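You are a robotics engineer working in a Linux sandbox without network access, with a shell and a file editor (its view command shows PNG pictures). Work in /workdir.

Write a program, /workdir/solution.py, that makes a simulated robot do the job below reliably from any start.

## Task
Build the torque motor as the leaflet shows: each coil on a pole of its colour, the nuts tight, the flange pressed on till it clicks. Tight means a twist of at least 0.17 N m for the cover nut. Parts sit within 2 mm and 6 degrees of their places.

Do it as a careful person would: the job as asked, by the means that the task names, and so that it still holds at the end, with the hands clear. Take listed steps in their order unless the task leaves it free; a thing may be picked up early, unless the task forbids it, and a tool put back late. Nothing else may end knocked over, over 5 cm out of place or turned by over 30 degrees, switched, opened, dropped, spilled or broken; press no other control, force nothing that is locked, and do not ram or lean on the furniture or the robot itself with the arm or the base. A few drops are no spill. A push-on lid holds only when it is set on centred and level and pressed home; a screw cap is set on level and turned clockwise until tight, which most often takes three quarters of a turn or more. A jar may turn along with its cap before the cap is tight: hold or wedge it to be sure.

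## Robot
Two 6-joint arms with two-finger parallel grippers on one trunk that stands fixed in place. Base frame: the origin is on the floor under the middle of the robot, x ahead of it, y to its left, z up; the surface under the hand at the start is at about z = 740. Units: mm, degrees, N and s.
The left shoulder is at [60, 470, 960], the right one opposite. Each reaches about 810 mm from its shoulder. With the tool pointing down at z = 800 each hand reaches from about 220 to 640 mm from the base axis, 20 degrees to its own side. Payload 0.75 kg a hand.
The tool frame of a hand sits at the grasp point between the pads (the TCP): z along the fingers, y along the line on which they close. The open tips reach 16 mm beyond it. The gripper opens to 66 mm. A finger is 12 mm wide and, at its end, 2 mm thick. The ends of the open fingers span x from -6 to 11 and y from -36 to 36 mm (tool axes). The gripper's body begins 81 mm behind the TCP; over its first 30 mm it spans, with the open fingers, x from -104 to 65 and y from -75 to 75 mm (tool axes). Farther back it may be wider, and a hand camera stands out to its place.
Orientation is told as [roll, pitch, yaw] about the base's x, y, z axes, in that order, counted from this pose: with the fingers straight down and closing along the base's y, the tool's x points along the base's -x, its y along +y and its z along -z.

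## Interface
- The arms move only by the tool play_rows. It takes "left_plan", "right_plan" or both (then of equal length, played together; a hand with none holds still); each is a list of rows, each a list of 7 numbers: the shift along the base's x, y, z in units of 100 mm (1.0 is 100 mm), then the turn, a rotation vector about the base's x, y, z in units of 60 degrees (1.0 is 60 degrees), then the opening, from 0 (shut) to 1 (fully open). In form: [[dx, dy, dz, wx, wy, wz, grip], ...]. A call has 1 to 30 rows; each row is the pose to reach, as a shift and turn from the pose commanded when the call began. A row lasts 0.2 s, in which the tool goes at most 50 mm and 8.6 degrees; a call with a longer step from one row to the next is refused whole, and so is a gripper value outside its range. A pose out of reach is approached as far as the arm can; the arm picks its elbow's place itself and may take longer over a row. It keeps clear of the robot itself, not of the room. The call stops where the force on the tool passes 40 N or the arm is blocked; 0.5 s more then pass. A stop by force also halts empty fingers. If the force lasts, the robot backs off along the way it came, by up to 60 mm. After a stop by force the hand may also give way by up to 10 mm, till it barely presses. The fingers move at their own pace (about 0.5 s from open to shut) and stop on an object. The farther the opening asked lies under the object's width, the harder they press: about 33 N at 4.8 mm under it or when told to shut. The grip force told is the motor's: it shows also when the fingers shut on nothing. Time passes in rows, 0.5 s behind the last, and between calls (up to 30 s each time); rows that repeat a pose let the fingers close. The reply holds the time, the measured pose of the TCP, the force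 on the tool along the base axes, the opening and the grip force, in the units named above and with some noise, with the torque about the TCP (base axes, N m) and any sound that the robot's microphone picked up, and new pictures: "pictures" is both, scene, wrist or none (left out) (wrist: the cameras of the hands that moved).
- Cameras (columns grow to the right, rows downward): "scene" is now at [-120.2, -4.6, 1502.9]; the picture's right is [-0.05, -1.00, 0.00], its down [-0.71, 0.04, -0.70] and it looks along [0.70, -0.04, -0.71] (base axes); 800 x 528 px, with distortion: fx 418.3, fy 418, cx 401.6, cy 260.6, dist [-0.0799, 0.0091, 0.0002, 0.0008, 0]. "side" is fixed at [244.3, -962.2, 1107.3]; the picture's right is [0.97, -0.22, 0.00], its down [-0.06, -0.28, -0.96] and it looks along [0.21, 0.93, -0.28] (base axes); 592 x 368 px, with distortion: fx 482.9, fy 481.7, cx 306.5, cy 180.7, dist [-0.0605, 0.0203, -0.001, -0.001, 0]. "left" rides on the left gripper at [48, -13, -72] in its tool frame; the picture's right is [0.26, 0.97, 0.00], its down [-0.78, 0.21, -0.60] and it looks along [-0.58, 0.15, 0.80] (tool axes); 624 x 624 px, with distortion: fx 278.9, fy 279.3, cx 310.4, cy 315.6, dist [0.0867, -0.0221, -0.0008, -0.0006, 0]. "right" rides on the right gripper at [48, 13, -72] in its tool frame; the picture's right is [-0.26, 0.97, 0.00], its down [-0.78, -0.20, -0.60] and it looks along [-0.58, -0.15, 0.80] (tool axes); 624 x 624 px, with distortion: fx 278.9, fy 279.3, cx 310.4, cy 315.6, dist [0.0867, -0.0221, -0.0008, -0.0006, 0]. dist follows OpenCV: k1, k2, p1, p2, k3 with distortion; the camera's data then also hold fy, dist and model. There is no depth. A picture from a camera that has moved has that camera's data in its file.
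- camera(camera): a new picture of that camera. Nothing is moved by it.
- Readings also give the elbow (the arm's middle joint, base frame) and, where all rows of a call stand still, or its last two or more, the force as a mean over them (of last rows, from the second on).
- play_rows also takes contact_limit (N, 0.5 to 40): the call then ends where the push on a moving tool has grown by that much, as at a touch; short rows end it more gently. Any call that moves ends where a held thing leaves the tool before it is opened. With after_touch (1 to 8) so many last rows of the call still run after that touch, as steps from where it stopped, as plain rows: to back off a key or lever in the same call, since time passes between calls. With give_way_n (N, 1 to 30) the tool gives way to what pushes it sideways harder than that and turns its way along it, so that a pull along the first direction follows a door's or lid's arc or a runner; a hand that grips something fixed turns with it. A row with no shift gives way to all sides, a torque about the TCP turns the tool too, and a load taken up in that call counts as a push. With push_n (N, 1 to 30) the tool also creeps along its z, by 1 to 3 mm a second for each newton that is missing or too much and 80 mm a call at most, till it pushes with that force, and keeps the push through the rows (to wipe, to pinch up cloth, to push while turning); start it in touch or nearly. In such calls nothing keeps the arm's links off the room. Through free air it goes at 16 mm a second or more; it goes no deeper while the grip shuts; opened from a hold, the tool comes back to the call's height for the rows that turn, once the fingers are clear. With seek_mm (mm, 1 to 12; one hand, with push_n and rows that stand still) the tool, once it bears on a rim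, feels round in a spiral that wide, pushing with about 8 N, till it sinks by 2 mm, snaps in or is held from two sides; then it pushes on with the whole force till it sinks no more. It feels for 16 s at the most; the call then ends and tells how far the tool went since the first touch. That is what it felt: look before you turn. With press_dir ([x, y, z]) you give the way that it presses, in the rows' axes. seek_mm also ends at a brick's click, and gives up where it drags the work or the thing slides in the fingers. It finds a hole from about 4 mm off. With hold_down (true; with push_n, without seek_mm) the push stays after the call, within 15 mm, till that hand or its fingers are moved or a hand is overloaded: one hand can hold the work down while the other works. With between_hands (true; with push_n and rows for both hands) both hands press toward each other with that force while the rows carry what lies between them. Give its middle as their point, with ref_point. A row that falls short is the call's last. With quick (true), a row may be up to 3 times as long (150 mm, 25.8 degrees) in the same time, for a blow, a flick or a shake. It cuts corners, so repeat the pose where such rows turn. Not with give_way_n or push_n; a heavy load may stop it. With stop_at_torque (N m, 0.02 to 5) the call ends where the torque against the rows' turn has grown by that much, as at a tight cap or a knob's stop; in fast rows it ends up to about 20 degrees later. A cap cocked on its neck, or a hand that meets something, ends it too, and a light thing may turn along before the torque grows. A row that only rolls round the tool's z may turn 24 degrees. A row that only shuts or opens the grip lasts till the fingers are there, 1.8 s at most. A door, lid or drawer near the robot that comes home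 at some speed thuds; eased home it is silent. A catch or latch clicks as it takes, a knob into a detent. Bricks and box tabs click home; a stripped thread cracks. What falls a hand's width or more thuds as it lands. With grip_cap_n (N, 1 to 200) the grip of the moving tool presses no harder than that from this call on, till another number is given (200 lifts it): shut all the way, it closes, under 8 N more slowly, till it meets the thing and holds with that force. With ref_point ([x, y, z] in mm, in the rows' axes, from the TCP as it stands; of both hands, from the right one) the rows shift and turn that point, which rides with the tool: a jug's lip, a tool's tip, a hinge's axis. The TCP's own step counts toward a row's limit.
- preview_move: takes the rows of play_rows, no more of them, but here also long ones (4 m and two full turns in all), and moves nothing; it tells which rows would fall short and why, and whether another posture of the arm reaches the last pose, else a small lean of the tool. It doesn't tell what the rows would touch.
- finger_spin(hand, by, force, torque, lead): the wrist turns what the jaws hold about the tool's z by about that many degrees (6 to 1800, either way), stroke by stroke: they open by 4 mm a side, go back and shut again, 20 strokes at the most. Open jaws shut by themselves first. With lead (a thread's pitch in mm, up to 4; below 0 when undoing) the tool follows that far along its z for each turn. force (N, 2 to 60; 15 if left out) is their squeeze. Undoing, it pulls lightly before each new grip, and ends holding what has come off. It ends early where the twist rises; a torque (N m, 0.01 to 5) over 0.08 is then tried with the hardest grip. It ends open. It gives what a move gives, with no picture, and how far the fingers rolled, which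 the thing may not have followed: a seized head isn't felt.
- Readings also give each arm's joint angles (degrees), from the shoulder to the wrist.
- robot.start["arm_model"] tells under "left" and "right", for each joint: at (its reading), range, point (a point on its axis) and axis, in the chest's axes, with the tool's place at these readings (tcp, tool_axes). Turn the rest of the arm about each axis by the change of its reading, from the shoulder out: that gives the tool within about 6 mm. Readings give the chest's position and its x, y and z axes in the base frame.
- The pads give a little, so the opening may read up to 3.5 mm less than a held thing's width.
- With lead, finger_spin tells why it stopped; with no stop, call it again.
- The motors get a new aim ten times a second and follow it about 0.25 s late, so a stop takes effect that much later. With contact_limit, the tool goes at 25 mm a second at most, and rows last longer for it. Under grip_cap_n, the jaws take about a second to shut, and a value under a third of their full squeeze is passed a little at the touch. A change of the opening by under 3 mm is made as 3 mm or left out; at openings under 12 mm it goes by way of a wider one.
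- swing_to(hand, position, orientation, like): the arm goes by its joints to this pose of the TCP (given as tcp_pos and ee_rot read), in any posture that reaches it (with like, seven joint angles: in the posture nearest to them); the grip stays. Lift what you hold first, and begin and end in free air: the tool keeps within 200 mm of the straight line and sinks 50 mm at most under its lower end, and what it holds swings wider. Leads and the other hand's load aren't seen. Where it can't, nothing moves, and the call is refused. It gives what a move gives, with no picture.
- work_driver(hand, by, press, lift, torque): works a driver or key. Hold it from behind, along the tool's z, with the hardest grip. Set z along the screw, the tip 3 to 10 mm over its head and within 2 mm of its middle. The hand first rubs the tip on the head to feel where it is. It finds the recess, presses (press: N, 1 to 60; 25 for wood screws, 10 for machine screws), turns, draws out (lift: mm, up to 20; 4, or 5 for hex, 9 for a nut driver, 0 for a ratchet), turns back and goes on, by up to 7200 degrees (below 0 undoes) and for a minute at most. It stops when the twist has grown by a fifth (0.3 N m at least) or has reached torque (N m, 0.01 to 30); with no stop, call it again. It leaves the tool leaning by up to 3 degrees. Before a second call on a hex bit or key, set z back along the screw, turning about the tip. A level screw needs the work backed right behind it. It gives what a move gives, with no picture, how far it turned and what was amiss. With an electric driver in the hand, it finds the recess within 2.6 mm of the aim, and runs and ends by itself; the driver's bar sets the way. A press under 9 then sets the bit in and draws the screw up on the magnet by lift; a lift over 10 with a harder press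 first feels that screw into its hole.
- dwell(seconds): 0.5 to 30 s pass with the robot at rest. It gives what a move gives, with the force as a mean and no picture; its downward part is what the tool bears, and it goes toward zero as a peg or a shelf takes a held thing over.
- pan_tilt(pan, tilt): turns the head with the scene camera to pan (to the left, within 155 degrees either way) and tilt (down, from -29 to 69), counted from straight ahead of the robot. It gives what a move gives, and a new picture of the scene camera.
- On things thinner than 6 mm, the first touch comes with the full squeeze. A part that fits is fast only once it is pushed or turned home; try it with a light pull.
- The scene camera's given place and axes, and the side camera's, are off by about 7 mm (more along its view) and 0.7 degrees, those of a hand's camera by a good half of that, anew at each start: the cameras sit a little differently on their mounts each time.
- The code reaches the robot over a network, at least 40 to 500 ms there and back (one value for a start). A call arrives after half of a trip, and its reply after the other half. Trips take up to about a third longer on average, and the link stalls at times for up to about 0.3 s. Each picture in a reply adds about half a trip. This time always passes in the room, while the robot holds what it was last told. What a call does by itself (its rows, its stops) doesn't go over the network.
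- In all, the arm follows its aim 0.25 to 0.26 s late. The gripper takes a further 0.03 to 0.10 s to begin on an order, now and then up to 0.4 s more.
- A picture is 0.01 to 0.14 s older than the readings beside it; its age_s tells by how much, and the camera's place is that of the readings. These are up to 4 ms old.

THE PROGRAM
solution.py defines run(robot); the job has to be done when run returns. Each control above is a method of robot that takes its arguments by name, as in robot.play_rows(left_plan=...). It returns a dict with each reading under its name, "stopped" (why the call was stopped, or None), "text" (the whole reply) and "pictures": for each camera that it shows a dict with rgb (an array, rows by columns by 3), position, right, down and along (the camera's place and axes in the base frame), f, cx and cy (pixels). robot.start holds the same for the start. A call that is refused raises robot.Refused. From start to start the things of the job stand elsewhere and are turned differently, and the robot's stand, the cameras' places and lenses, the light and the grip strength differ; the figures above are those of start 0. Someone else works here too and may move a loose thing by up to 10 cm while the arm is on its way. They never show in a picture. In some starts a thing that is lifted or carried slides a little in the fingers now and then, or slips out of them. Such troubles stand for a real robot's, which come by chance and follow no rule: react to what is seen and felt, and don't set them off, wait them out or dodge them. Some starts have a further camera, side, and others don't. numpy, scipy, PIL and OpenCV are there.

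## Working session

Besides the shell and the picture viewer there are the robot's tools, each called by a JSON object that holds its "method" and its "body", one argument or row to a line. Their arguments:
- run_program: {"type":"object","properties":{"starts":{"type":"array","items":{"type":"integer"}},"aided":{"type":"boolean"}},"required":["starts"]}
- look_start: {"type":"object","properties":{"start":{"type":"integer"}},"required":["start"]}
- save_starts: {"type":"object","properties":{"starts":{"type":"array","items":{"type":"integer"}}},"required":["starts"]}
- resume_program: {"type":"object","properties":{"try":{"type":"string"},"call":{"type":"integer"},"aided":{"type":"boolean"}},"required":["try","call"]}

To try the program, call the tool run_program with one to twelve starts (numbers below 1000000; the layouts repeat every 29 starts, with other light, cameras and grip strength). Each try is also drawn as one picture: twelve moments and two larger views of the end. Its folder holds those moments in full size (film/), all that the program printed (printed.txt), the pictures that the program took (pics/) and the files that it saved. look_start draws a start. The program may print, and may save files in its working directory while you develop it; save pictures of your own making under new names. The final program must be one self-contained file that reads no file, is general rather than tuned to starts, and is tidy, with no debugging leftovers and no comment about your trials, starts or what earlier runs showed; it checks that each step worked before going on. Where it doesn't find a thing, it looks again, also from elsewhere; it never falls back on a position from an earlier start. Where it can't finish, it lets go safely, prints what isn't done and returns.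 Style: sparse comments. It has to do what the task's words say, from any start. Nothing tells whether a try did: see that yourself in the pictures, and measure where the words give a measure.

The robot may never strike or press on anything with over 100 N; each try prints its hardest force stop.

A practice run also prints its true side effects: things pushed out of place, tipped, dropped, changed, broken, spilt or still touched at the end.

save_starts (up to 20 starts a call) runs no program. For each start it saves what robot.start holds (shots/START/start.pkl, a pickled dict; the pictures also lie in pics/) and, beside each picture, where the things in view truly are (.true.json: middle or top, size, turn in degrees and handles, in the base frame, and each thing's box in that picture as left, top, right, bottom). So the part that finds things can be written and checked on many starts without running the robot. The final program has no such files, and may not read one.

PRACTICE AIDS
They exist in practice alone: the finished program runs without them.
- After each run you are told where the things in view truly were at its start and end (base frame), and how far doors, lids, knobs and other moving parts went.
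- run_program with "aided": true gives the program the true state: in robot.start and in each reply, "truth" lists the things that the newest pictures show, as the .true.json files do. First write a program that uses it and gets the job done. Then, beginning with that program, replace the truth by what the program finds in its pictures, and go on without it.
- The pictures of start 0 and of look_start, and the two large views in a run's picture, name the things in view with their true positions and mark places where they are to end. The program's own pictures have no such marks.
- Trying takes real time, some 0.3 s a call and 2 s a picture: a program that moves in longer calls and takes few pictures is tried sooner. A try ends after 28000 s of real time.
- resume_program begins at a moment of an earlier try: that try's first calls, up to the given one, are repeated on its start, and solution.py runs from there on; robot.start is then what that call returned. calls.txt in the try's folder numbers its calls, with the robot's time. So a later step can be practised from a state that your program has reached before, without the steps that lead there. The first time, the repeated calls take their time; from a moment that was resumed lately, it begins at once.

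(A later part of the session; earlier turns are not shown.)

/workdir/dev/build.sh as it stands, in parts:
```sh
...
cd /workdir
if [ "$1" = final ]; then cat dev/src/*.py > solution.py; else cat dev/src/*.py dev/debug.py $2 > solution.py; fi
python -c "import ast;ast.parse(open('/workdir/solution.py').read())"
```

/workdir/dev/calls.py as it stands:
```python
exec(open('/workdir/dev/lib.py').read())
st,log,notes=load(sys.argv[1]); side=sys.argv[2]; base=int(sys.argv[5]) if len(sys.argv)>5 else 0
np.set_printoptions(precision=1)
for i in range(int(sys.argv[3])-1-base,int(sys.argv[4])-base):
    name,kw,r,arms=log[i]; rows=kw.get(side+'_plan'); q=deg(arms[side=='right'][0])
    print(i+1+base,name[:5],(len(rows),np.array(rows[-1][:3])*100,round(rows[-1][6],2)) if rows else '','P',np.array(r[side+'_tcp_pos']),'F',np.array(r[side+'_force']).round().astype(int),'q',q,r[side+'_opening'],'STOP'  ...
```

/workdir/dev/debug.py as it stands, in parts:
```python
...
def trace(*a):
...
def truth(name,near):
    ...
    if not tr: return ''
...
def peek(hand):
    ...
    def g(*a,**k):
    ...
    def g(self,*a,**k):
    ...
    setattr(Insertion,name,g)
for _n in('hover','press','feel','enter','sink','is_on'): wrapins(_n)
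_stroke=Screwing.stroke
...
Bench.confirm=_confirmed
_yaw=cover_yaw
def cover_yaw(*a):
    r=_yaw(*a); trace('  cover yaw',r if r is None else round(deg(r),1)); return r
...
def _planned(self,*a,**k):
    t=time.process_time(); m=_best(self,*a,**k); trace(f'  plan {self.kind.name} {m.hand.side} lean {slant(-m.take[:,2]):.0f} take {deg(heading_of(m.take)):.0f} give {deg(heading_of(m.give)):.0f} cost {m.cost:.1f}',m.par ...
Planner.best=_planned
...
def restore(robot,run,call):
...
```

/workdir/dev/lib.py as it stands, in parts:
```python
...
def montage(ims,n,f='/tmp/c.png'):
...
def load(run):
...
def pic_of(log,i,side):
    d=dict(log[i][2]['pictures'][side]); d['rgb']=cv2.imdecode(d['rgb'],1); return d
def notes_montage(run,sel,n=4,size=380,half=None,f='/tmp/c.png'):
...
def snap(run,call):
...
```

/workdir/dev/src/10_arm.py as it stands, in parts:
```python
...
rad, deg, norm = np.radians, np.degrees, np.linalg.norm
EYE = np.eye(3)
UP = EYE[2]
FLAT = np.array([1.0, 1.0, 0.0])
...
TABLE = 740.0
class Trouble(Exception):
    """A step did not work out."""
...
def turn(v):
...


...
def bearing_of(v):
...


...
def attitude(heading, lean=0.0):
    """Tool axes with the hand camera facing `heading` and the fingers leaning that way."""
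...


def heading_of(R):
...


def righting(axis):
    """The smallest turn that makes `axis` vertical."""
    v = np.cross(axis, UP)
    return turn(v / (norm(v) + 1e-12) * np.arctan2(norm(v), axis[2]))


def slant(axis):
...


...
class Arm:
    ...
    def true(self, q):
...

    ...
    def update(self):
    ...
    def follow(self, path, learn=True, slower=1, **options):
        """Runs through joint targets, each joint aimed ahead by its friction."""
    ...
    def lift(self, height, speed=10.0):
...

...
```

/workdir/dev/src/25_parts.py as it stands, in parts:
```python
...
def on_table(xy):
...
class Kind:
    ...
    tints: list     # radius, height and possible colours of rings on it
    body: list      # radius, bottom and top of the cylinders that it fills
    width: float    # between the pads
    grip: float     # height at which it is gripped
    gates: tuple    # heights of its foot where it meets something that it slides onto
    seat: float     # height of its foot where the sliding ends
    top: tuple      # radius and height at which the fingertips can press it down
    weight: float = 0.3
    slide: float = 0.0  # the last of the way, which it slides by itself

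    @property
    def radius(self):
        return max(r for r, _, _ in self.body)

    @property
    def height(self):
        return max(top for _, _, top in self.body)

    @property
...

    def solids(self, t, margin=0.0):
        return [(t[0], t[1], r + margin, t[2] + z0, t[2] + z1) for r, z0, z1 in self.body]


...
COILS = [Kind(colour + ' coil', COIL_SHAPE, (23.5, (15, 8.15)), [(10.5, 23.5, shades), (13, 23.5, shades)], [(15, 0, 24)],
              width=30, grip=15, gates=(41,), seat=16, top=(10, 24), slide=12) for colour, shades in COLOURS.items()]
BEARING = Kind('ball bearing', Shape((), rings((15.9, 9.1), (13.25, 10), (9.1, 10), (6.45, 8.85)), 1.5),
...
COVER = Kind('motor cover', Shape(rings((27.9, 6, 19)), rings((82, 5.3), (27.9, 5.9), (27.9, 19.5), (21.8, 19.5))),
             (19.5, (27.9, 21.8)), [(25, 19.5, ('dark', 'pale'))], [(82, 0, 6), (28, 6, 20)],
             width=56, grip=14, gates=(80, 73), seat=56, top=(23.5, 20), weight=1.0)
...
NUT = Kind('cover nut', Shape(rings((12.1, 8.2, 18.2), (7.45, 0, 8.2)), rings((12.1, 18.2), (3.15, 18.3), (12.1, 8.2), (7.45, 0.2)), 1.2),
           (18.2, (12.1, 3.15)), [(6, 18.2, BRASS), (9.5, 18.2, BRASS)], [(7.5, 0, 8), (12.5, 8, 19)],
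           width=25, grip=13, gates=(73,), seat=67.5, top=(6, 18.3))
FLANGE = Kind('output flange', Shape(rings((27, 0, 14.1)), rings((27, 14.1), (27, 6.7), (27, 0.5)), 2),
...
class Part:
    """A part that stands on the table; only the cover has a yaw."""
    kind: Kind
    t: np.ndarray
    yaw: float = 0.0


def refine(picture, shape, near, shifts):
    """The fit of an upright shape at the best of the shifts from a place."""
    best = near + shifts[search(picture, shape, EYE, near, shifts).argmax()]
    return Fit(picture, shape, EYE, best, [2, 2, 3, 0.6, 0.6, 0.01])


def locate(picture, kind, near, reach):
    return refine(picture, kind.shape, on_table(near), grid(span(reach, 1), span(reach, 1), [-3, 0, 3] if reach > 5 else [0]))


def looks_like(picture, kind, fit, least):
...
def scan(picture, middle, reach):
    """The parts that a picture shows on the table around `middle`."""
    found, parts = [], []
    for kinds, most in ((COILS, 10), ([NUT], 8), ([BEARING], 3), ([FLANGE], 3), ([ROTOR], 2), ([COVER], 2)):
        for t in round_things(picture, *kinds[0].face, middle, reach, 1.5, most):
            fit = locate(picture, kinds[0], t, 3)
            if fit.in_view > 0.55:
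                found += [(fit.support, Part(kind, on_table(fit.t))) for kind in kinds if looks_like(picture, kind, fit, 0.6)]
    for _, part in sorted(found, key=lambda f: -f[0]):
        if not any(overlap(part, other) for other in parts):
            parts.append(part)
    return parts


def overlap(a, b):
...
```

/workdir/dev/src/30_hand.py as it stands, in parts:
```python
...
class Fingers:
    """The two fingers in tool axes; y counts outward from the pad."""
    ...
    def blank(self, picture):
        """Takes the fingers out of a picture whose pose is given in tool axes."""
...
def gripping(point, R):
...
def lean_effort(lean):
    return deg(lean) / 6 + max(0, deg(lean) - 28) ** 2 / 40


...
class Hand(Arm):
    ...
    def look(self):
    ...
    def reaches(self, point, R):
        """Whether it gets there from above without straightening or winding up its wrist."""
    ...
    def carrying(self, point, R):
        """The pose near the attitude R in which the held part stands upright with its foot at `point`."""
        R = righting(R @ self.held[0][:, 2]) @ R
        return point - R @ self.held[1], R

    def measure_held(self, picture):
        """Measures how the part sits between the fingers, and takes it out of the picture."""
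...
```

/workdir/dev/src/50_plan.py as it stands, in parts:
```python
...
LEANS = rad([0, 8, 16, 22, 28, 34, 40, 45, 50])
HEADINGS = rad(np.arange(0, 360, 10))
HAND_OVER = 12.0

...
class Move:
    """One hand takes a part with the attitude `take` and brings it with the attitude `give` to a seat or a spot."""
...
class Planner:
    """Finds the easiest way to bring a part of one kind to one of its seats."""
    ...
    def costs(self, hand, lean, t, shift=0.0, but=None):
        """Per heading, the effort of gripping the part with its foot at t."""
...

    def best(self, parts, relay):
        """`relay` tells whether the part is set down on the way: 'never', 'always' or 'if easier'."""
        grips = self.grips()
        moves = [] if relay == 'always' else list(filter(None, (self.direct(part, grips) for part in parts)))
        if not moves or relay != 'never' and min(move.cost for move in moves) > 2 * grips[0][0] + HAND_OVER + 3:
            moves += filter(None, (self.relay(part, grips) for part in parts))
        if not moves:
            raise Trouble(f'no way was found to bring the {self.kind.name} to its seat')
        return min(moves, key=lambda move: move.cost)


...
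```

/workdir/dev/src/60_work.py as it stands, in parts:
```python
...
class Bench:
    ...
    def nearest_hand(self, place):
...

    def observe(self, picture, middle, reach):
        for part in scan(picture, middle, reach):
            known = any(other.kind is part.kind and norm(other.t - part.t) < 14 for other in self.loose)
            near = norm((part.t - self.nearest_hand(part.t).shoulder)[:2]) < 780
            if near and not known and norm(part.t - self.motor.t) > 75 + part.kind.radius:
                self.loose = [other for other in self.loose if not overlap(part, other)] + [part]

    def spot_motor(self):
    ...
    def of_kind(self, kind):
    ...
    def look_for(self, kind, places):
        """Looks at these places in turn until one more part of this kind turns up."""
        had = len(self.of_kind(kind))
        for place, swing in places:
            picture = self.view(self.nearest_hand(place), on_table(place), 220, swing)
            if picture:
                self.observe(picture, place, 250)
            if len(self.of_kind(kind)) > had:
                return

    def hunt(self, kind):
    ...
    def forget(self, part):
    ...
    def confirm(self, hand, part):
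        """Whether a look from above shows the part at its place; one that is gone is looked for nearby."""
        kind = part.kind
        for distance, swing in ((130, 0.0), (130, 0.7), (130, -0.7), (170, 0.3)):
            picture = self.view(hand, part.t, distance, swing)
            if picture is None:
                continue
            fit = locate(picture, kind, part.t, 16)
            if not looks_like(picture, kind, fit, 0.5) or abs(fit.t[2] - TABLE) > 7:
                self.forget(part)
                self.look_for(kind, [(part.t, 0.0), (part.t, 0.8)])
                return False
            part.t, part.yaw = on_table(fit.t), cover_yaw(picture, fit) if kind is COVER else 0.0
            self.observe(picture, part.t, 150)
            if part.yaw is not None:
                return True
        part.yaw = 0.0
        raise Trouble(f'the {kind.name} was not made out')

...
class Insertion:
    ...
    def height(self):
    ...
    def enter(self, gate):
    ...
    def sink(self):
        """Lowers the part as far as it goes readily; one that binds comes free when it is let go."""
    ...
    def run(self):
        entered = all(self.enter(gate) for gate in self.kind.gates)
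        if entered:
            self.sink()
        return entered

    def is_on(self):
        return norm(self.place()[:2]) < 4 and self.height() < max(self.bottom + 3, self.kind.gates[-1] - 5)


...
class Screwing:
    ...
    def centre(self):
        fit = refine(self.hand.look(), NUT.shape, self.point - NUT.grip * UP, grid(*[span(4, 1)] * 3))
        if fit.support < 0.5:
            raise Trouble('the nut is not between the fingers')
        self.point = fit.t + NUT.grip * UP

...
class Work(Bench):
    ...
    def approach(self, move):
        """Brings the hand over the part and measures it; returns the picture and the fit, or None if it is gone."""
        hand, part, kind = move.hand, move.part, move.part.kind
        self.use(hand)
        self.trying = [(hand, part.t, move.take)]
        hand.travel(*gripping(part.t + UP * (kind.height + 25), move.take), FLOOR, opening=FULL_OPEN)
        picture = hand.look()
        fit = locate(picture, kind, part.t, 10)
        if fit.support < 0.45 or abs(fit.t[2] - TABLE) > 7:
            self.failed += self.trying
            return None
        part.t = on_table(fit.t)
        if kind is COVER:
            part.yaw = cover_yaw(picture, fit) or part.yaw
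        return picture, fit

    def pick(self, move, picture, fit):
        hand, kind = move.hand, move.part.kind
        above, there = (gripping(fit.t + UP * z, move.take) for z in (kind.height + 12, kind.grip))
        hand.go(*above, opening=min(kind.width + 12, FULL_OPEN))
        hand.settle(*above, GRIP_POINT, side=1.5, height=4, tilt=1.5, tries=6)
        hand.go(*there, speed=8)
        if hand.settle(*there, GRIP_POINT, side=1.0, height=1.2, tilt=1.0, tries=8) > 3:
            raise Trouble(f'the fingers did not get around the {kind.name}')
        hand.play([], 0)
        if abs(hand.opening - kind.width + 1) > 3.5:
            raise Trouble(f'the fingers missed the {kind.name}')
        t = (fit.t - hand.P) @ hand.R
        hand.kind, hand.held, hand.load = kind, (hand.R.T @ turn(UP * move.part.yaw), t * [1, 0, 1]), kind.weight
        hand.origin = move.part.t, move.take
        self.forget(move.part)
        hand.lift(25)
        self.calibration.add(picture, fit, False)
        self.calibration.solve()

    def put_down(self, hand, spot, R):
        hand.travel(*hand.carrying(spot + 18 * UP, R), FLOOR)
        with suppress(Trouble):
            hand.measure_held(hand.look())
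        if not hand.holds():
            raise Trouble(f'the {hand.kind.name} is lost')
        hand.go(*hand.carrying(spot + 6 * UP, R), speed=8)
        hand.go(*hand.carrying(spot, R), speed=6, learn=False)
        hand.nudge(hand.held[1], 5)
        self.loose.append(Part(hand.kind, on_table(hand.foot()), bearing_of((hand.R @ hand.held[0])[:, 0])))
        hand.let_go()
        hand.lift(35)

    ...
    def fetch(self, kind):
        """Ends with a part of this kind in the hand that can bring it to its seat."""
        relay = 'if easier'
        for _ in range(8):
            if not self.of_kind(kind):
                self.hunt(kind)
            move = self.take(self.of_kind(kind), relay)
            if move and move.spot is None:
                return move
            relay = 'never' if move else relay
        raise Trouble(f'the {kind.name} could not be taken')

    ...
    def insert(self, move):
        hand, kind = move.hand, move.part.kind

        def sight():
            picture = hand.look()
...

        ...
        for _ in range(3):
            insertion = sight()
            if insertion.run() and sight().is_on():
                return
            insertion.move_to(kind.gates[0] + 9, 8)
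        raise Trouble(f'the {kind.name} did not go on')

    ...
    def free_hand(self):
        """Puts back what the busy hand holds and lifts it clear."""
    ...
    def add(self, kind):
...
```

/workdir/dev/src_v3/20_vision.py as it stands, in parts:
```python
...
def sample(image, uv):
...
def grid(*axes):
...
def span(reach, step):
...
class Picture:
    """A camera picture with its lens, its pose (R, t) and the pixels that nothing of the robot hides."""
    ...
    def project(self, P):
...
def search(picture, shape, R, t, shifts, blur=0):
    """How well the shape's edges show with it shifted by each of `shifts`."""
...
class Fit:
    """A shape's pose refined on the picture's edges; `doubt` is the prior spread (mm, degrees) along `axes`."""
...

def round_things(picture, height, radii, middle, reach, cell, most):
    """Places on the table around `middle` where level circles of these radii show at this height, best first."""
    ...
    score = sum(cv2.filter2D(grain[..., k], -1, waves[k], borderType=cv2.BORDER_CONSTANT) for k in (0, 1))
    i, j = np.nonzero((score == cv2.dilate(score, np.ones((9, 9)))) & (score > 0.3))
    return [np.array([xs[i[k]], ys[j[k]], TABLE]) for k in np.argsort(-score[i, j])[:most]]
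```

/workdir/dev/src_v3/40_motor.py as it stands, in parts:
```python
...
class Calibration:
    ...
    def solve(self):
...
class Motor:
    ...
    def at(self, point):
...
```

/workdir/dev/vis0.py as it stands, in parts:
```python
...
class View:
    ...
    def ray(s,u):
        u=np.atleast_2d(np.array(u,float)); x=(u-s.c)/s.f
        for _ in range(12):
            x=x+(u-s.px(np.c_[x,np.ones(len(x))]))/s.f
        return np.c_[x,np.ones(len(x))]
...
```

View /tmp/c.png

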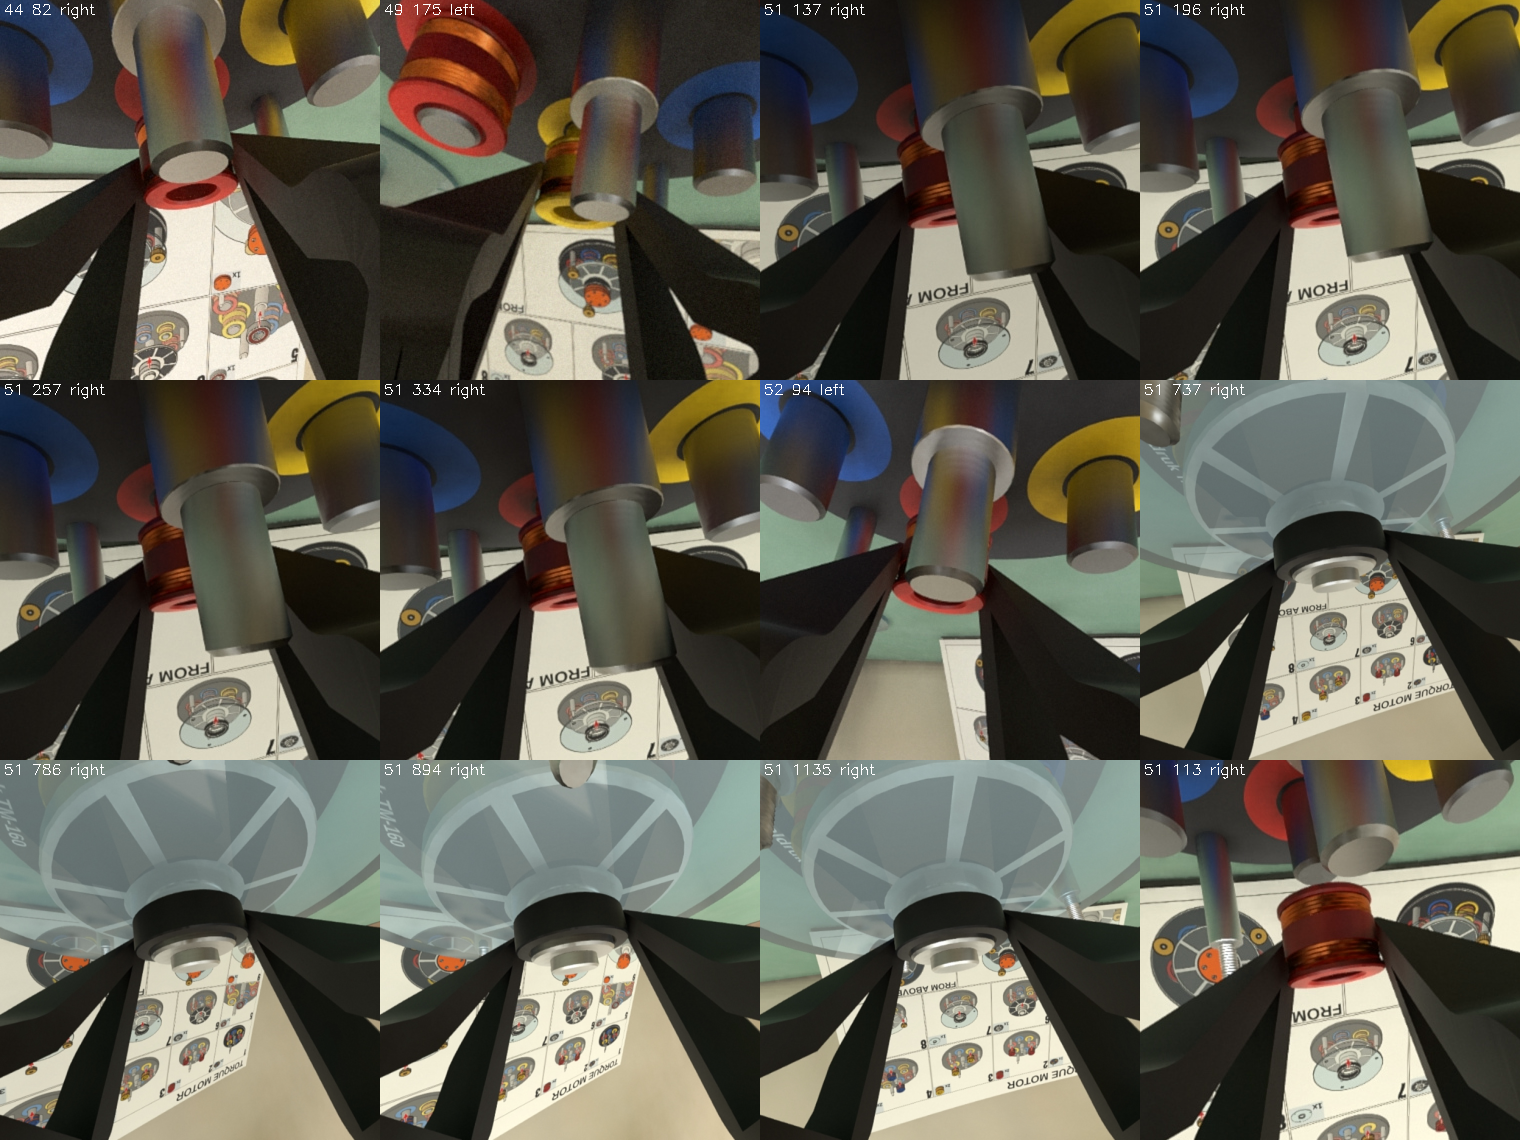

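```bash
cd /workdir; cat > /tmp/v.py <<'E'
exec(open('/workdir/dev/lib.py').read())
st,log,notes=load('025_start64/'); ims=[]
for i in range(138,175):
    if log[i][2]['pictures']:
        side=list(log[i][2]['pictures'])[0]; im=pic_of(log,i,side)['rgb'][...,::-1]
        im=cv2.resize(im,(480,480),interpolation=cv2.INTER_AREA); cv2.putText(im,f'{i+1} {side}',(3,14),0,.5,(255,255,255),1); ims.append(im)
montage(ims[:3],3)
E
python /tmp/v.py; awk -F'[][ ]' '$2>=130 && $2<=165' runs/025_start64/out.txt | cut -c1-170; python dev/calls.py 025_start64/ left 142 148; ls runs/025_start64 | head -20;  grep -B4 -A12 "left the tool" runs/025_start51/out.txt | cut -c1-150
```

```text
[131 213s]     press 4 [-0.51  0.13 27.71] 
[131 213s]     sink [-0.51  0.13 27.71] 
[132 214s]   held yellow coil t [ 550.08 -141.99  767.4 ] tilt [ 1.05 -0.07] yaw 20.1 sup 0.75/151 
[132 214s]   sight motor stator t [ 584.06 -110.75  740.41] tilt [ 0.03 -0.16] yaw 42.8 sup 0.68/300 
[132 214s]     is_on [-0.09  0.09 27.1 ] True
[136 219s]   sight motor stator t [ 584.3  -110.79  740.1 ] tilt [-0.01 -0.15] yaw 42.8 sup 0.81/503 
[136 219s] measured yellow coil 16.0 [ 0.07  0.02 -0.06] tilt 1.1 sup 0.69/199
[136 219s] ===== yellow coil
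[136 219s]   plan yellow coil left lean 0 take -40 give -50 cost 37.4 [431.62 187.09] SPOT [380.47  73.93 740.  ] cpu 0.7
[139 229s]   confirm yellow coil left True [431.62 187.09] [-1.04 -1.49]
[139 229s]   plan yellow coil left lean 0 take -40 give -50 cost 38.0 [430.57 185.59] SPOT [380.47  73.93 740.  ] cpu 0.7
[141 233s]   locate yellow coil t [431.33 185.69 739.41] tilt [-0.24 -0.55] yaw -0.0 sup 0.90/200 
[142 235s]   settle 0.4 0 [ 0.27  0.58 -0.89] [0.25 0.05 0.17]
[143 236s]   settle 0.9 0 [-0.54  0.71 -0.29] [ 0.21 -0.01  0.05]
[146 242s] STOPPED stopped in row 5 (left hand): the held thing left the tool; the commanded pose is now the measured one
[158 262s]   find motor stator t [ 583.91 -110.79  739.68] tilt [-0.03 -0.05] yaw 42.8 sup 0.76/1073 
[160 267s]   find motor stator t [ 583.86 -110.24  740.11] tilt [ 0.06 -0.01] yaw 42.8 sup 0.78/1023 
[162 273s]   find motor stator t [ 583.99 -110.22  740.34] tilt [ 0.05 -0.04] yaw 42.7 sup 0.76/1014 
[164 278s]   find motor stator t [ 584.01 -110.49  739.71] tilt [ 0.14 -0.1 ] yaw 42.8 sup 0.80/1022 
142 play_ (3, array([  0.9,   0.3, -13.4]), 0.64) P [429.2 186.4 788.3] F [ 1 -1  5] q [36.2 36.8 89.4  3.9 55.1 -2.9] 41.9  
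143 play_ (3, array([  0.2,   0. , -20.8]), 0.64) P [428.7 186.8 767.9] F [ 3 -3  5] q [36.2 39.  89.9  3.9 52.3 -2.9] 41.9  
144 play_ (1, array([0., 0., 0.]), 0.0) P [428.4 186.6 767.6] F [ 0 -1  6] q [36.2 39.  89.9  4.  52.2 -3. ] 29.0  
145 play_ (3, array([ 6.7, -5.4, 45.4]), 0.0) P [428.1 186.8 790.6] F [ 3 -3 -8] q [36.2 36.3 89.8  4.  55.  -2.9] 29.0  
146 play_ (15, array([ -57.1, -106.3,  -25.7]), 0.0) P [426.3 181.2 877.1] F [-1 -1  0] q [36.6 28.4 85.   4.3 67.9 -2.6] 0.0 STOP 
147 swing  P [425.5 181.6 877.6] F [-8  4 -4] q [36.6 28.4 85.   4.3 68.2 -2.6] 0.0  
148 play_ (1, array([0., 0., 0.]), 0.0) P [425.6 181.7 877.7] F [ 1 -2  0] q [36.6 28.3 85.   4.2 68.2 -2.6] 0.0  
calls.txt
film
film.png
log.pkl
out.txt
pics
printed.txt
snap_104.pkl
snap_136.pkl
snap_37.pkl
snap_61.pkl
solution.py
[812 1292s]   cover yaw -40.0
[812 1292s]   locate motor cover t [ 610.22 -279.85  739.84] tilt [0.07 0.16] yaw 0.0 sup 0.87/232 
[813 1294s]   settle 0.8 0 [-1.12 -0.6  -0.93] [-0.11  0.3  -0.14]
[815 1296s]   settle 0.4 1 [0.08 0.4  0.18] [ 0.16 -0.05 -0.27]
[818 1300s] STOPPED stopped in row 1 (right hand): the held thing left the tool; the commanded pose is now the measured one
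[824 1310s]   map + [('motor cover', 610, -280)] - []
[826 1313s]   find motor stator t [619.99 -62.69 738.97] tilt [ 0.23 -0.19] yaw 4.1 sup 0.74/602 
[828 1319s]   find motor stator t [619.82 -62.86 739.19] tilt [-0.08 -0.2 ] yaw 4.7 sup 0.53/531 
[830 1327s]   find NONE
[832 1332s]   find motor stator t [619.62 -63.1  739.02] tilt [0.05 0.04] yaw 4.1 sup 0.60/515 
[834 1336s]   find motor stator t [619.46 -62.64 738.73] tilt [-0.05 -0.15] yaw 4.6 sup 0.70/608 
[834 1336s]   plan motor cover right lean 40 take 40 give 44 cost 43.8 [ 610.38 -279.76] seat [0. 0. 0.] cpu 0.1
[836 1341s]   cover yaw -41.5
[836 1341s]   confirm motor cover right True [ 610.38 -279.76] [0.57 0.39]
[836 1341s]   plan motor cover right lean 40 take 0 give 46 cost 44.5 [ 610.95 -279.37] seat [0. 0. 0.] cpu 0.1
[838 1346s]   cover yaw -41.5
[838 1346s]   locate motor cover t [ 610.04 -279.53  739.81] tilt [-0.02  0.14] yaw -0.0 sup 0.88/232 
```

View /tmp/c.png

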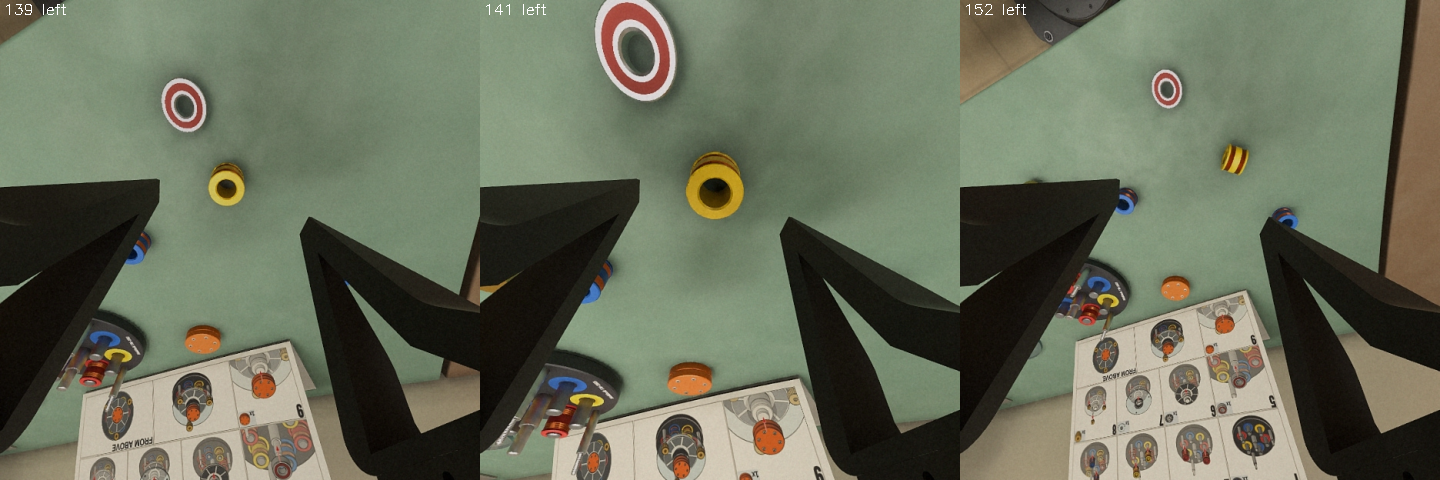

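```bash
cd /workdir; cp -r dev/src dev/src_v4; python - <<'E'
import re
def sub(f,a,b,n=1):
    p=f'/workdir/dev/{f}' if f=='debug.py' else f'/workdir/dev/src/{f}'; s=open(p).read(); assert s.count(a)==n,(f,a,s.count(a)); open(p,'w').write(s.replace(a,b))
W='60_work.py'; P='25_parts.py'; H='30_hand.py'; L='50_plan.py'
sub('10_arm.py','''def righting(axis):
    """The smallest turn that makes `axis` vertical."""
    v = np.cross(axis, UP)
    return turn(v / (norm(v) + 1e-12) * np.arctan2(norm(v), axis[2]))
''','''def righting(axis, tilt=0):
    """The smallest turn that leaves `axis` so many degrees from the vertical."""
    v = np.cross(axis, UP)
    return turn(v / (norm(v) + 1e-12) * (np.arctan2(norm(v), axis[2]) - rad(tilt)))
''')
sub('20_vision.py','''def round_things(''','''def peaks(score, xs, ys, least, most):
    i, j = np.nonzero((score == cv2.dilate(score, np.ones((9, 9)))) & (score > least))
    return [np.array([xs[i[k]], ys[j[k]], TABLE]) for k in np.argsort(-score[i, j])[:most]]


def blots(picture, middle, reach):
    """Places on the table around `middle` whose colour is not the table's."""
    xs, ys = (x + span(reach, 3) for x in middle[:2])
    uv = picture.project(grid(xs, ys, [TABLE + 14])).reshape(len(xs), len(ys), 2)
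    tint, free = sample(picture.lab, uv)[..., 1:], sample(picture.free, uv) > 0.99
    odd = np.minimum(norm(tint - np.median(tint[free], 0), axis=2), 30) * free
    return peaks(cv2.GaussianBlur(odd, (0, 0), 2.5) - cv2.GaussianBlur(odd, (0, 0), 7), xs, ys, 5, 30)


def round_things(''')
sub('20_vision.py','''    i, j = np.nonzero((score == cv2.dilate(score, np.ones((9, 9)))) & (score > 0.3))
    return [np.array([xs[i[k]], ys[j[k]], TABLE]) for k in np.argsort(-score[i, j])[:most]]
''','''    return peaks(score, xs, ys, 0.3, most)
''')
sub(P,'''    slide: float = 0.0  # the last of the way, which it slides by itself
''','''    slide: float = 0.0  # the last of the way, which it slides by itself
    falls: tuple = ()   # tilts at which it can lie after a fall
''')
sub(P,'''    def solids(self, t, margin=0.0):''','''    def rest(self, axis):
        """The nearest tilt at which it stays on the table."""
        return min((0, *self.falls), key=lambda tilt: abs(tilt - slant(axis)))

    def propped(self, axis):
        """The height of its foot above the table when it rests with its axis that way."""
        return max(r * norm(axis[:2]) - z * axis[2] for r, *ends in self.body for z in ends)

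    def solids(self, t, margin=0.0):''')
sub(P,"top=(10, 24), slide=12) for colour","top=(10, 24), slide=12, falls=(90,)) for colour")
sub(P,"seat=67.5, top=(6, 18.3))","seat=67.5, top=(6, 18.3), falls=(58.6, 90, 180))")
sub(P,"[(7.5, 0, 8), (12.5, 8, 19)]","[(7.5, 0, 8.2), (12.5, 8.2, 18.4)]")
sub(P,'''    """A part that stands on the table; only the cover has a yaw."""
    kind: Kind
    t: np.ndarray
    yaw: float = 0.0


def refine(picture, shape, near, shifts):
    """The fit of an upright shape at the best of the shifts from a place."""
    best = near + shifts[search(picture, shape, EYE, near, shifts).argmax()]
    return Fit(picture, shape, EYE, best, [2, 2, 3, 0.6, 0.6, 0.01])


def locate(picture, kind, near, reach):
    return refine(picture, kind.shape, on_table(near), grid(span(reach, 1), span(reach, 1), [-3, 0, 3] if reach > 5 else [0]))
''','''    """A part on the table with its grip over t; one that has fallen lies `tilt` degrees from upright, toward `yaw`."""
    kind: Kind
    t: np.ndarray
    yaw: float = 0.0
    tilt: float = 0.0

    @classmethod
    def posed(cls, kind, R, foot):
        tilt = kind.rest(R[:, 2])
        return cls(kind, on_table(foot + kind.grip * R[:, 2]), bearing_of(R[:, 2 if tilt % 180 else 0]), tilt)

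    def pose(self):
        R = turn(UP * self.yaw) @ turn([0, rad(self.tilt), 0])
        return R, self.t - self.kind.grip * R[:, 2] * FLAT + self.kind.propped(R[:, 2]) * UP


def refine(picture, shape, R, near, shifts, swivel=0.01):
    """The fit of a shape at the best of the shifts from a place."""
    best = near + shifts[search(picture, shape, R, near, shifts).argmax()]
    return Fit(picture, shape, R, best, [2, 2, 3, 0.6, 0.6, swivel], pivot=UP * 12)


def locate(picture, part, reach):
    """The fit of a part near its place; its `rise` tells how far over the table that is."""
    (R, t), shifts = part.pose(), grid(span(reach, 1), span(reach, 1), [-3, 0, 3] if reach > 5 else [0])
    fit = refine(picture, part.kind.shape, R, t, shifts, 8 if part.tilt % 180 else 0.01)
    fit.rise = fit.t[2] - t[2]
    return fit


def fallen(picture, kind, near, reach):
    """The part that lies fallen near a place, or None."""
    guesses, shifts = [], grid(span(reach, 2), span(reach, 2), [0])
    for tilt in kind.falls:
        for yaw in rad(np.arange(0, 360, 12 if tilt % 180 else 360)):
            scores = search(picture, kind.shape, *Part(kind, near, yaw, tilt).pose(), shifts, blur=1)
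            guesses.append((scores.max(), Part(kind, near + shifts[scores.argmax()], yaw, tilt)))
    fits = [locate(picture, part, 2) for _, part in sorted(guesses, key=lambda g: -g[0])[:6]]
    fit = max(fits, key=lambda fit: fit.support * fit.in_view, default=None)
    return Part.posed(kind, fit.R, fit.t) if fit and fit.support * fit.in_view > 0.6 else None
''')
sub(P,"fit = locate(picture, kinds[0], t, 3)","fit = locate(picture, Part(kinds[0], t), 3)")
sub(H,'''        """The pose near the attitude R in which the held part stands upright with its foot at `point`."""
        R = righting(R @ self.held[0][:, 2]) @ R
        return point - R @ self.held[1], R
''','''        """The pose near the attitude R in which the held part would rest on a level at `point`."""
        axis = self.held[0][:, 2]
        R = righting(R @ axis, self.kind.rest(R @ axis)) @ R
        return point + self.kind.propped(R @ axis) * UP - self.kind.grip * (R @ axis) * FLAT - R @ self.held[1], R
''')
sub(H,"    return deg(lean) / 6 + max(0, deg(lean) - 28) ** 2 / 40","    return abs(deg(lean)) / 6 + max(0, abs(deg(lean)) - 28) ** 2 / 40")
sub(L,'''HEADINGS = rad(np.arange(0, 360, 10))
''','''TIPPING_LEANS = rad([-40, -30, -20, -9, 0, 10, 19, 29, 39, 50])
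HEADINGS = rad(np.arange(0, 360, 10))
''')
sub(L,'''    def best(self, parts, relay):
        """`relay` tells whether the part is set down on the way: 'never', 'always' or 'if easier'."""
        grips = self.grips()
''','''    def tippings(self, part, hand, spots, rests):
        """The moves, cheapest first, that take a fallen part across its axis and set it on a spot with one of the tilts `rests`."""
        options, grip, quarter = [], self.kind.grip * UP, len(HEADINGS) // 4
        across = [(0, 1), (2 * quarter, -1)] if part.tilt % 180 else itertools.product(range(0, len(HEADINGS), 3), (1, -1))
        for (i, way), lean, rest in itertools.product(across, TIPPING_LEANS, rests):
            then, take = lean + way * rad(part.tilt - rest), attitude(part.yaw + HEADINGS[i], lean)
            if TIPPING_LEANS[0] - 0.02 < then < TIPPING_LEANS[-1] + 0.02:
                first = self.costs(hand, lean, part.t, part.yaw, but=part)[i]
                if np.isfinite(first) and hand.reaches(part.t + grip, take):
                    options += [(first + cost + rest / 2, take, heading, then, t) for t in spots
                                for heading, cost in zip(HEADINGS, self.costs(hand, then, t, but=part)) if np.isfinite(cost)]
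        for cost, take, heading, lean, t in sorted(options, key=lambda o: o[0]):
            if hand.reaches(t + grip, attitude(heading, lean)):
                yield Move(cost, hand, part, take, attitude(heading, lean), spot=t)

    def stand_up(self, part):
        """The move that tips a fallen part toward upright, or else lays it where that can be done."""
        rests = [rest for rest in (0, *self.kind.falls) if rest < part.tilt]
        spots = {hand: self.spots(part, [hand])[:4] for hand in self.work.hands}
        moves = [next(self.tippings(part, hand, spots[hand], rests), None) for hand in spots]
        for hand in spots if not any(moves) else ():
            for move in itertools.islice(self.tippings(part, hand, spots[hand], [part.tilt]), 0, 600, 10):
                laid = Part(part.kind, move.spot, part.yaw + heading_of(move.give) - heading_of(move.take), part.tilt)
                if next(self.tippings(laid, hand, [move.spot], rests), None):
                    moves.append(move)
                    break
        if not any(moves):
            raise Trouble(f'no way was found to stand the {self.kind.name} up')
        return min(filter(None, moves), key=lambda move: move.cost)

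    def best(self, parts, relay):
        """`relay` tells whether the part is set down on the way: 'never', 'always' or 'if easier'."""
        if any(part.tilt for part in parts):
            return self.stand_up(max(parts, key=lambda part: part.tilt))
        grips = self.grips()
''')
sub(W,'''            if len(self.of_kind(kind)) > had:
                return
''','''            for t in blots(picture, place, 250) if picture and len(self.of_kind(kind)) <= had else ():
                part = self.vacant(Part(kind, t)) and fallen(picture, kind, t, 6)
                if part and self.vacant(part):
                    self.loose.append(part)
            if len(self.of_kind(kind)) > had:
                return
''')
sub(W,'''            near = norm((part.t - self.nearest_hand(part.t).shoulder)[:2]) < 780
            if near and not known and norm(part.t - self.motor.t) > 75 + part.kind.radius:
                self.loose = [other for other in self.loose if not overlap(part, other)] + [part]
''','''            if self.at_hand(part) and not known:
                self.loose = [other for other in self.loose if not overlap(part, other)] + [part]
''')
sub(W,'''    def observe(self, picture, middle, reach):''','''    def at_hand(self, part):
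        """Whether a part is within reach and off the motor."""
        return norm((part.t - self.nearest_hand(part.t).shoulder)[:2]) < 780 and norm(part.t - self.motor.t) > 75 + part.kind.radius

    def vacant(self, part):
        return self.at_hand(part) and not any(overlap(part, other) for other in self.loose)

    def observe(self, picture, middle, reach):''')
sub(W,'''            fit = locate(picture, kind, part.t, 16)
            if not looks_like(picture, kind, fit, 0.5) or abs(fit.t[2] - TABLE) > 7:
                self.forget(part)
                self.look_for(kind, [(part.t, 0.0), (part.t, 0.8)])
                return False
            part.t, part.yaw = on_table(fit.t), cover_yaw(picture, fit) if kind is COVER else 0.0
            self.observe(picture, part.t, 150)
            if part.yaw is not None:
                return True
        part.yaw = 0.0
        raise''','''            fit = locate(picture, part, 16)
            if not (fit.support > 0.6 if part.tilt else looks_like(picture, kind, fit, 0.5)) or abs(fit.rise) > 6:
                self.forget(part)
                self.look_for(kind, [(part.t, 0.0), (part.t, 0.8)])
                return False
            clear = part.follow(picture, fit)
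            self.observe(picture, part.t, 150)
            if clear:
                return True
        raise''')
sub(P,'''    def pose(self):
        R = turn(UP * self.yaw)''','''    def follow(self, picture, fit):
        """Takes the place and yaw from a fit; False if that does not tell the cover's yaw."""
        twist = cover_yaw(picture, fit) if self.kind is COVER else 0.0
        seen = Part.posed(self.kind, fit.R @ turn(UP * (twist or 0.0)), fit.t)
        self.t, self.yaw = seen.t, seen.yaw
        return twist is not None

    def pose(self):
        R = turn(UP * self.yaw)''')
sub(W,'''        fit = locate(picture, kind, part.t, 10)
        if fit.support < 0.45 or abs(fit.t[2] - TABLE) > 7:
            self.failed += self.trying
            return None
        part.t = on_table(fit.t)
        if kind is COVER:
            part.yaw = cover_yaw(picture, fit) or part.yaw
        return picture, fit
''','''        fit = locate(picture, part, 10)
        if fit.support < 0.45 or abs(fit.rise) > 7:
            self.failed += self.trying
            return None
        part.follow(picture, fit)
        return picture, fit
''')
sub(W,'''        hand, kind = move.hand, move.part.kind
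        above, there = (gripping(fit.t + UP * z, move.take) for z in (kind.height + 12, kind.grip))
''','''        hand, part, kind = move.hand, move.part, move.part.kind
        R, foot = part.pose()
        grip = max(foot[2] + kind.grip * R[2, 2] - TABLE, 8)
        above, there = (gripping(part.t + UP * (fit.rise + z), move.take) for z in (kind.height + 12, grip))
''')
sub(W,'''        t = (fit.t - hand.P) @ hand.R
        hand.kind, hand.held, hand.load = kind, (hand.R.T @ turn(UP * move.part.yaw), t * [1, 0, 1]), kind.weight
        hand.origin = move.part.t, move.take
        self.forget(move.part)
        hand.lift(25)
        self.calibration.add(picture, fit, False)
        self.calibration.solve()
''','''        t = (fit.t - hand.P) @ hand.R
        t[1] = -kind.grip * R[:, 2] @ hand.R[:, 1] if part.tilt else 0
        hand.kind, hand.held, hand.load, hand.origin = kind, (hand.R.T @ R, t), kind.weight, (part.t, move.take)
        self.forget(part)
        hand.lift(25)
        if not part.tilt:
            self.calibration.add(picture, fit, False)
            self.calibration.solve()
''')
sub(W,"self.loose.append(Part(hand.kind, on_table(hand.foot()), bearing_of((hand.R @ hand.held[0])[:, 0])))","self.loose.append(Part.posed(hand.kind, hand.R @ hand.held[0], hand.foot()))")
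sub(W,"fit = refine(self.hand.look(), NUT.shape, self.point","fit = refine(self.hand.look(), NUT.shape, EYE, self.point")
sub(W,'''        for _ in range(8):
            if not self.of_kind(kind):''','''        for _ in range(12):
            if not self.of_kind(kind):''')
sub(W,"relay = 'never' if move else relay","relay = 'never' if move and not move.part.tilt else relay")
sub(W,'''            insertion = sight()
            if insertion.run() and sight().is_on():
                return
''','''            insertion = sight()
            if insertion.run():
                return
''')
sub(W,'''        entered = all(self.enter(gate) for gate in self.kind.gates)
        if entered:
            self.sink()
        return entered

    def is_on(self):
        return norm(self.place()[:2]) < 4 and self.height() < max(self.bottom + 3, self.kind.gates[-1] - 5)
''','''        """Whether the part went on. A short way could also be a part that gave way in the fingers, so that is looked at."""
        if not all(self.enter(gate) for gate in self.kind.gates):
            return False
        self.sink()
        if self.kind.gates[0] - self.bottom < 8:
            self.hand.measure_held(self.hand.look())
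        return norm(self.place()[:2]) < 5 and self.height() < max(self.bottom + 3, self.kind.gates[-1] - 5)
''')
sub('debug.py',"'sink','is_on')","'sink','run')")
sub('debug.py',"_yaw=cover_yaw\n","""_fallen=fallen
def fallen(*a):
    r=_fallen(*a)
    if r: trace('  fallen',r.kind.name,r.t[:2],round(deg(r.yaw)),r.tilt,truth(r.kind.name,r.t))
    return r
_yaw=cover_yaw
""")
sub('debug.py',"lean {slant(-m.take[:,2]):.0f} take","lean {slant(-m.take[:,2]):.0f}{'' if not m.part.tilt else (round(deg(np.arcsin(-m.take[2,0]))),round(deg(np.arcsin(-m.give[2,0]))))} take")
E
dev/build.sh dev; grep -h "is_on" runs/025*/out.txt | wc -l; cat > /tmp/f.py <<'E'
exec(open('/workdir/dev/lib.py').read())
import time
run='025_start64'; st,log,notes=load(run+'/'); w=snap(run,140)
w.loose=[p for p in w.loose if norm(p.t[:2]-[431,186])>10]
for i in range(148,230):
    if not log[i][2]['pictures']: continue
    side=list(log[i][2]['pictures'])[0]; hand=w.hands[side=='right']; q,off,sag=log[i][3][side=='right']; hand.offsets=off
    P,R,_=hand.true(q); p=Picture(pic_of(log,i,side)); p.R,p.t=hand.mount; Fingers(66).blank(p); p.R,p.t=R@hand.mount[0],P+R@hand.mount[1]
    place=P+R@[-20,0,220]; t0=time.time(); bs=blots(p,place,250); vs=[t for t in bs if w.vacant(Part(COILS[1],t))]
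    out=[]
    for kind in (COILS[1],NUT):
      for t in vs:
        f=fallen(p,kind,t,6)
        if f: fit=locate(p,f,2); out.append((kind.name,f.t[:2].round(),round(deg(f.yaw)),f.tilt,round(fit.support,2),round(fit.rise,1)))
    print(i+1,side,place[:2].round(),len(bs),len(vs),min([norm(t[:2]-[458,224]) for t in bs]+[999]).__round__(),out,f'{time.time()-t0:.1f}s')
E
python /tmp/f.py
```

```text
136
152 left [432. 181.] 11 4 5 [('yellow coil', array([463., 227.]), 49, 90, np.float64(0.79), np.float64(-0.7))] 0.7s
154 left [431. 181.] 13 7 6 [('yellow coil', array([462., 227.]), 50, 90, np.float64(0.9), np.float64(-0.5))] 1.2s
158 right [ 594. -102.] 13 1 170 [] 0.2s
160 right [586. -78.] 17 4 251 [('cover nut', array([764., 180.]), -113, 58.6, np.float64(0.64), np.float64(2.5))] 0.7s
162 right [ 616. -117.] 11 0 250 [] 0.0s
164 right [620. -84.] 13 0 282 [] 0.0s
166 right [ 586. -105.] 15 1 146 [] 0.2s
169 left [571. 203.] 12 5 8 [] 0.9s
171 left [382. 201.] 11 5 5 [('yellow coil', array([463., 226.]), 49, 90, np.float64(0.82), np.float64(-1.0)), ('cover nut', array([466., 222.]), -143, 90, np.float64(0.66), np.float64(-3.0))] 1.0s
174 right [572.   1.] 14 1 10 [('yellow coil', array([458., 223.]), -131, 90, np.float64(0.86), np.float64(-0.1)), ('cover nut', array([454., 223.]), -90, 58.6, np.float64(0.71), np.float64(0.7))] 0.3s
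176 right [378.  -1.] 15 5 6 [('yellow coil', array([460., 225.]), -129, 90, np.float64(0.9), np.float64(-1.4)), ('cover nut', array([455., 224.]), -133, 90, np.float64(0.64), np.float64(-0.6))] 0.9s
179 left [571. 401.] 3 2 41 [] 0.4s
181 left [379. 400.] 4 3 127 [] 0.5s
184 right [ 567. -202.] 11 1 309 [('cover nut', array([672., -80.]), -57, 90, np.float64(0.74), np.float64(0.8))] 0.2s
186 right [ 380. -200.] 12 3 257 [] 0.5s
188 right [ 569. -400.] 7 4 407 [] 0.7s
190 right [ 380. -399.] 16 10 425 [] 1.6s
193 left [569. 578.] 7 7 183 [] 1.2s
195 left [380. 581.] 4 4 165 [] 0.7s
197 left [570. 201.] 9 5 4 [('yellow coil', array([462., 226.]), 50, 90, np.float64(0.63), np.float64(1.0))] 0.8s
199 left [382. 198.] 12 7 5 [('yellow coil', array([463., 227.]), 50, 90, np.float64(0.88), np.float64(-1.2)), ('cover nut', array([460., 218.]), -130, 90, np.float64(0.6), np.float64(-1.1)), ('cover nut', array([294., 143.]), -1, 90, np.float64(0.72), np.float64(-0.6))] 1.3s
202 right [573.  -4.] 18 4 25 [] 0.8s
204 right [381.  -1.] 14 7 9 [('yellow coil', array([459., 225.]), -130, 90, np.float64(0.94), np.float64(-0.6)), ('cover nut', array([454., 222.]), -98, 58.6, np.float64(0.63), np.float64(1.8))] 1.4s
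207 left [568. 400.] 5 4 126 [] 0.9s
209 left [379. 402.] 5 4 5 [('yellow coil', array([454., 226.]), -131, 90, np.float64(0.68), np.float64(7.5))] 0.9s
212 right [ 567. -199.] 12 0 269 [] 0.0s
214 right [ 378. -200.] 21 5 175 [] 1.0s
216 right [ 568. -401.] 6 2 422 [] 0.4s
218 right [ 379. -400.] 12 6 386 [] 1.0s
221 left [569. 578.] 0 0 999 [] 0.0s
223 left [379. 580.] 2 2 420 [] 0.4s
228 left [369. 562.] 5 5 149 [] 0.9s
230 left [371. 562.] 2 2 416 [] 0.4s
```

```bash
cd /workdir; python - <<'E'
def sub(f,a,b,n=1):
    p=f'/workdir/dev/{f}' if f=='debug.py' else f'/workdir/dev/src/{f}'; s=open(p).read(); assert s.count(a)==n,(f,a,s.count(a)); open(p,'w').write(s.replace(a,b))
W='60_work.py'; P='25_parts.py'
sub(P,'''def fallen(picture, kind, near, reach):
    """The part that lies fallen near a place, or None."""
    guesses, shifts = [], grid(span(reach, 2), span(reach, 2), [0])
    for tilt in kind.falls:
        for yaw in rad(np.arange(0, 360, 12 if tilt % 180 else 360)):
            scores = search(picture, kind.shape, *Part(kind, near, yaw, tilt).pose(), shifts, blur=1)
            guesses.append((scores.max(), Part(kind, near + shifts[scores.argmax()], yaw, tilt)))
    fits = [locate(picture, part, 2) for _, part in sorted(guesses, key=lambda g: -g[0])[:6]]
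    fit = max(fits, key=lambda fit: fit.support * fit.in_view, default=None)
''','''def fallen(picture, kind, places):
    """The part that lies fallen near one of these places, or None."""
    guesses, shifts = [], grid(span(8, 2), span(8, 2), [0])
    for near, tilt in itertools.product(places, kind.falls):
        for yaw in rad(np.arange(0, 360, 12 if tilt % 180 else 360)):
            scores = search(picture, kind.shape, *Part(kind, near, yaw, tilt).pose(), shifts, blur=1)
            guesses.append((scores.max(), Part(kind, near + shifts[scores.argmax()], yaw, tilt)))
    fits = [locate(picture, part, 2) for _, part in sorted(guesses, key=lambda g: -g[0])[:20]]
    fit = max(fits, key=lambda fit: fit.support * fit.in_view, default=None)
''')
sub(W,'''            for t in blots(picture, place, 250) if picture and len(self.of_kind(kind)) <= had else ():
                part = self.vacant(Part(kind, t)) and fallen(picture, kind, t, 6)
                if part and self.vacant(part):
                    self.loose.append(part)
''','''            if picture and len(self.of_kind(kind)) <= had:
                part = fallen(picture, kind, [t for t in blots(picture, place, 250) if self.vacant(Part(kind, t))])
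                self.loose += [part] if part else []
''')
E
cat > /tmp/exp.py <<'E'
def right_it(w,kind,near):
    for _ in range(6):
        ps=[p for p in w.of_kind(kind) if p.tilt]
        if not ps: break
        m=w.take(ps,'never')
        trace('took',m and m.spot,[(p.t[:2],p.tilt) for p in w.of_kind(kind)],peek(w.busy))
        if m and not any(p.tilt for p in w.of_kind(kind)): w.confirm(m.hand,w.loose[-1])
def knock(w,part,tilt):
    w.confirm(w.nearest_hand(part.t),part); pl=Planner(w,part.kind)
    m=min(filter(None,[next(pl.tippings(part,h,pl.spots(part,[h])[:4],[tilt]),None) for h in w.hands]),key=lambda m:m.cost)
    w.pick(m,*w.approach(m)); w.put_down(m.hand,m.spot,m.give); trace('KNOCKED',tilt,peek(m.hand)); return w.loose[-1]
def experiment(robot):
    w=restore(robot,'025_start64',136); BASE[0]=146
    for h in w.hands: h.update(); h.aim=None
    w.add(COILS[1])
    for k,tilts in enumerate(((58.6,),(90,),(90,180))):
        p=w.of_kind(NUT)[0]
        try:
            for t in tilts: p=knock(w,p,t)
            w.forget(p); w.look_for(NUT,[(p.t+[20,30,0],0.0),(p.t,0.8)]); right_it(w,NUT,p.t)
        except Trouble: w.free_hand()
E
dev/build.sh dev /tmp/exp.py
```

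```text
(no output)
```

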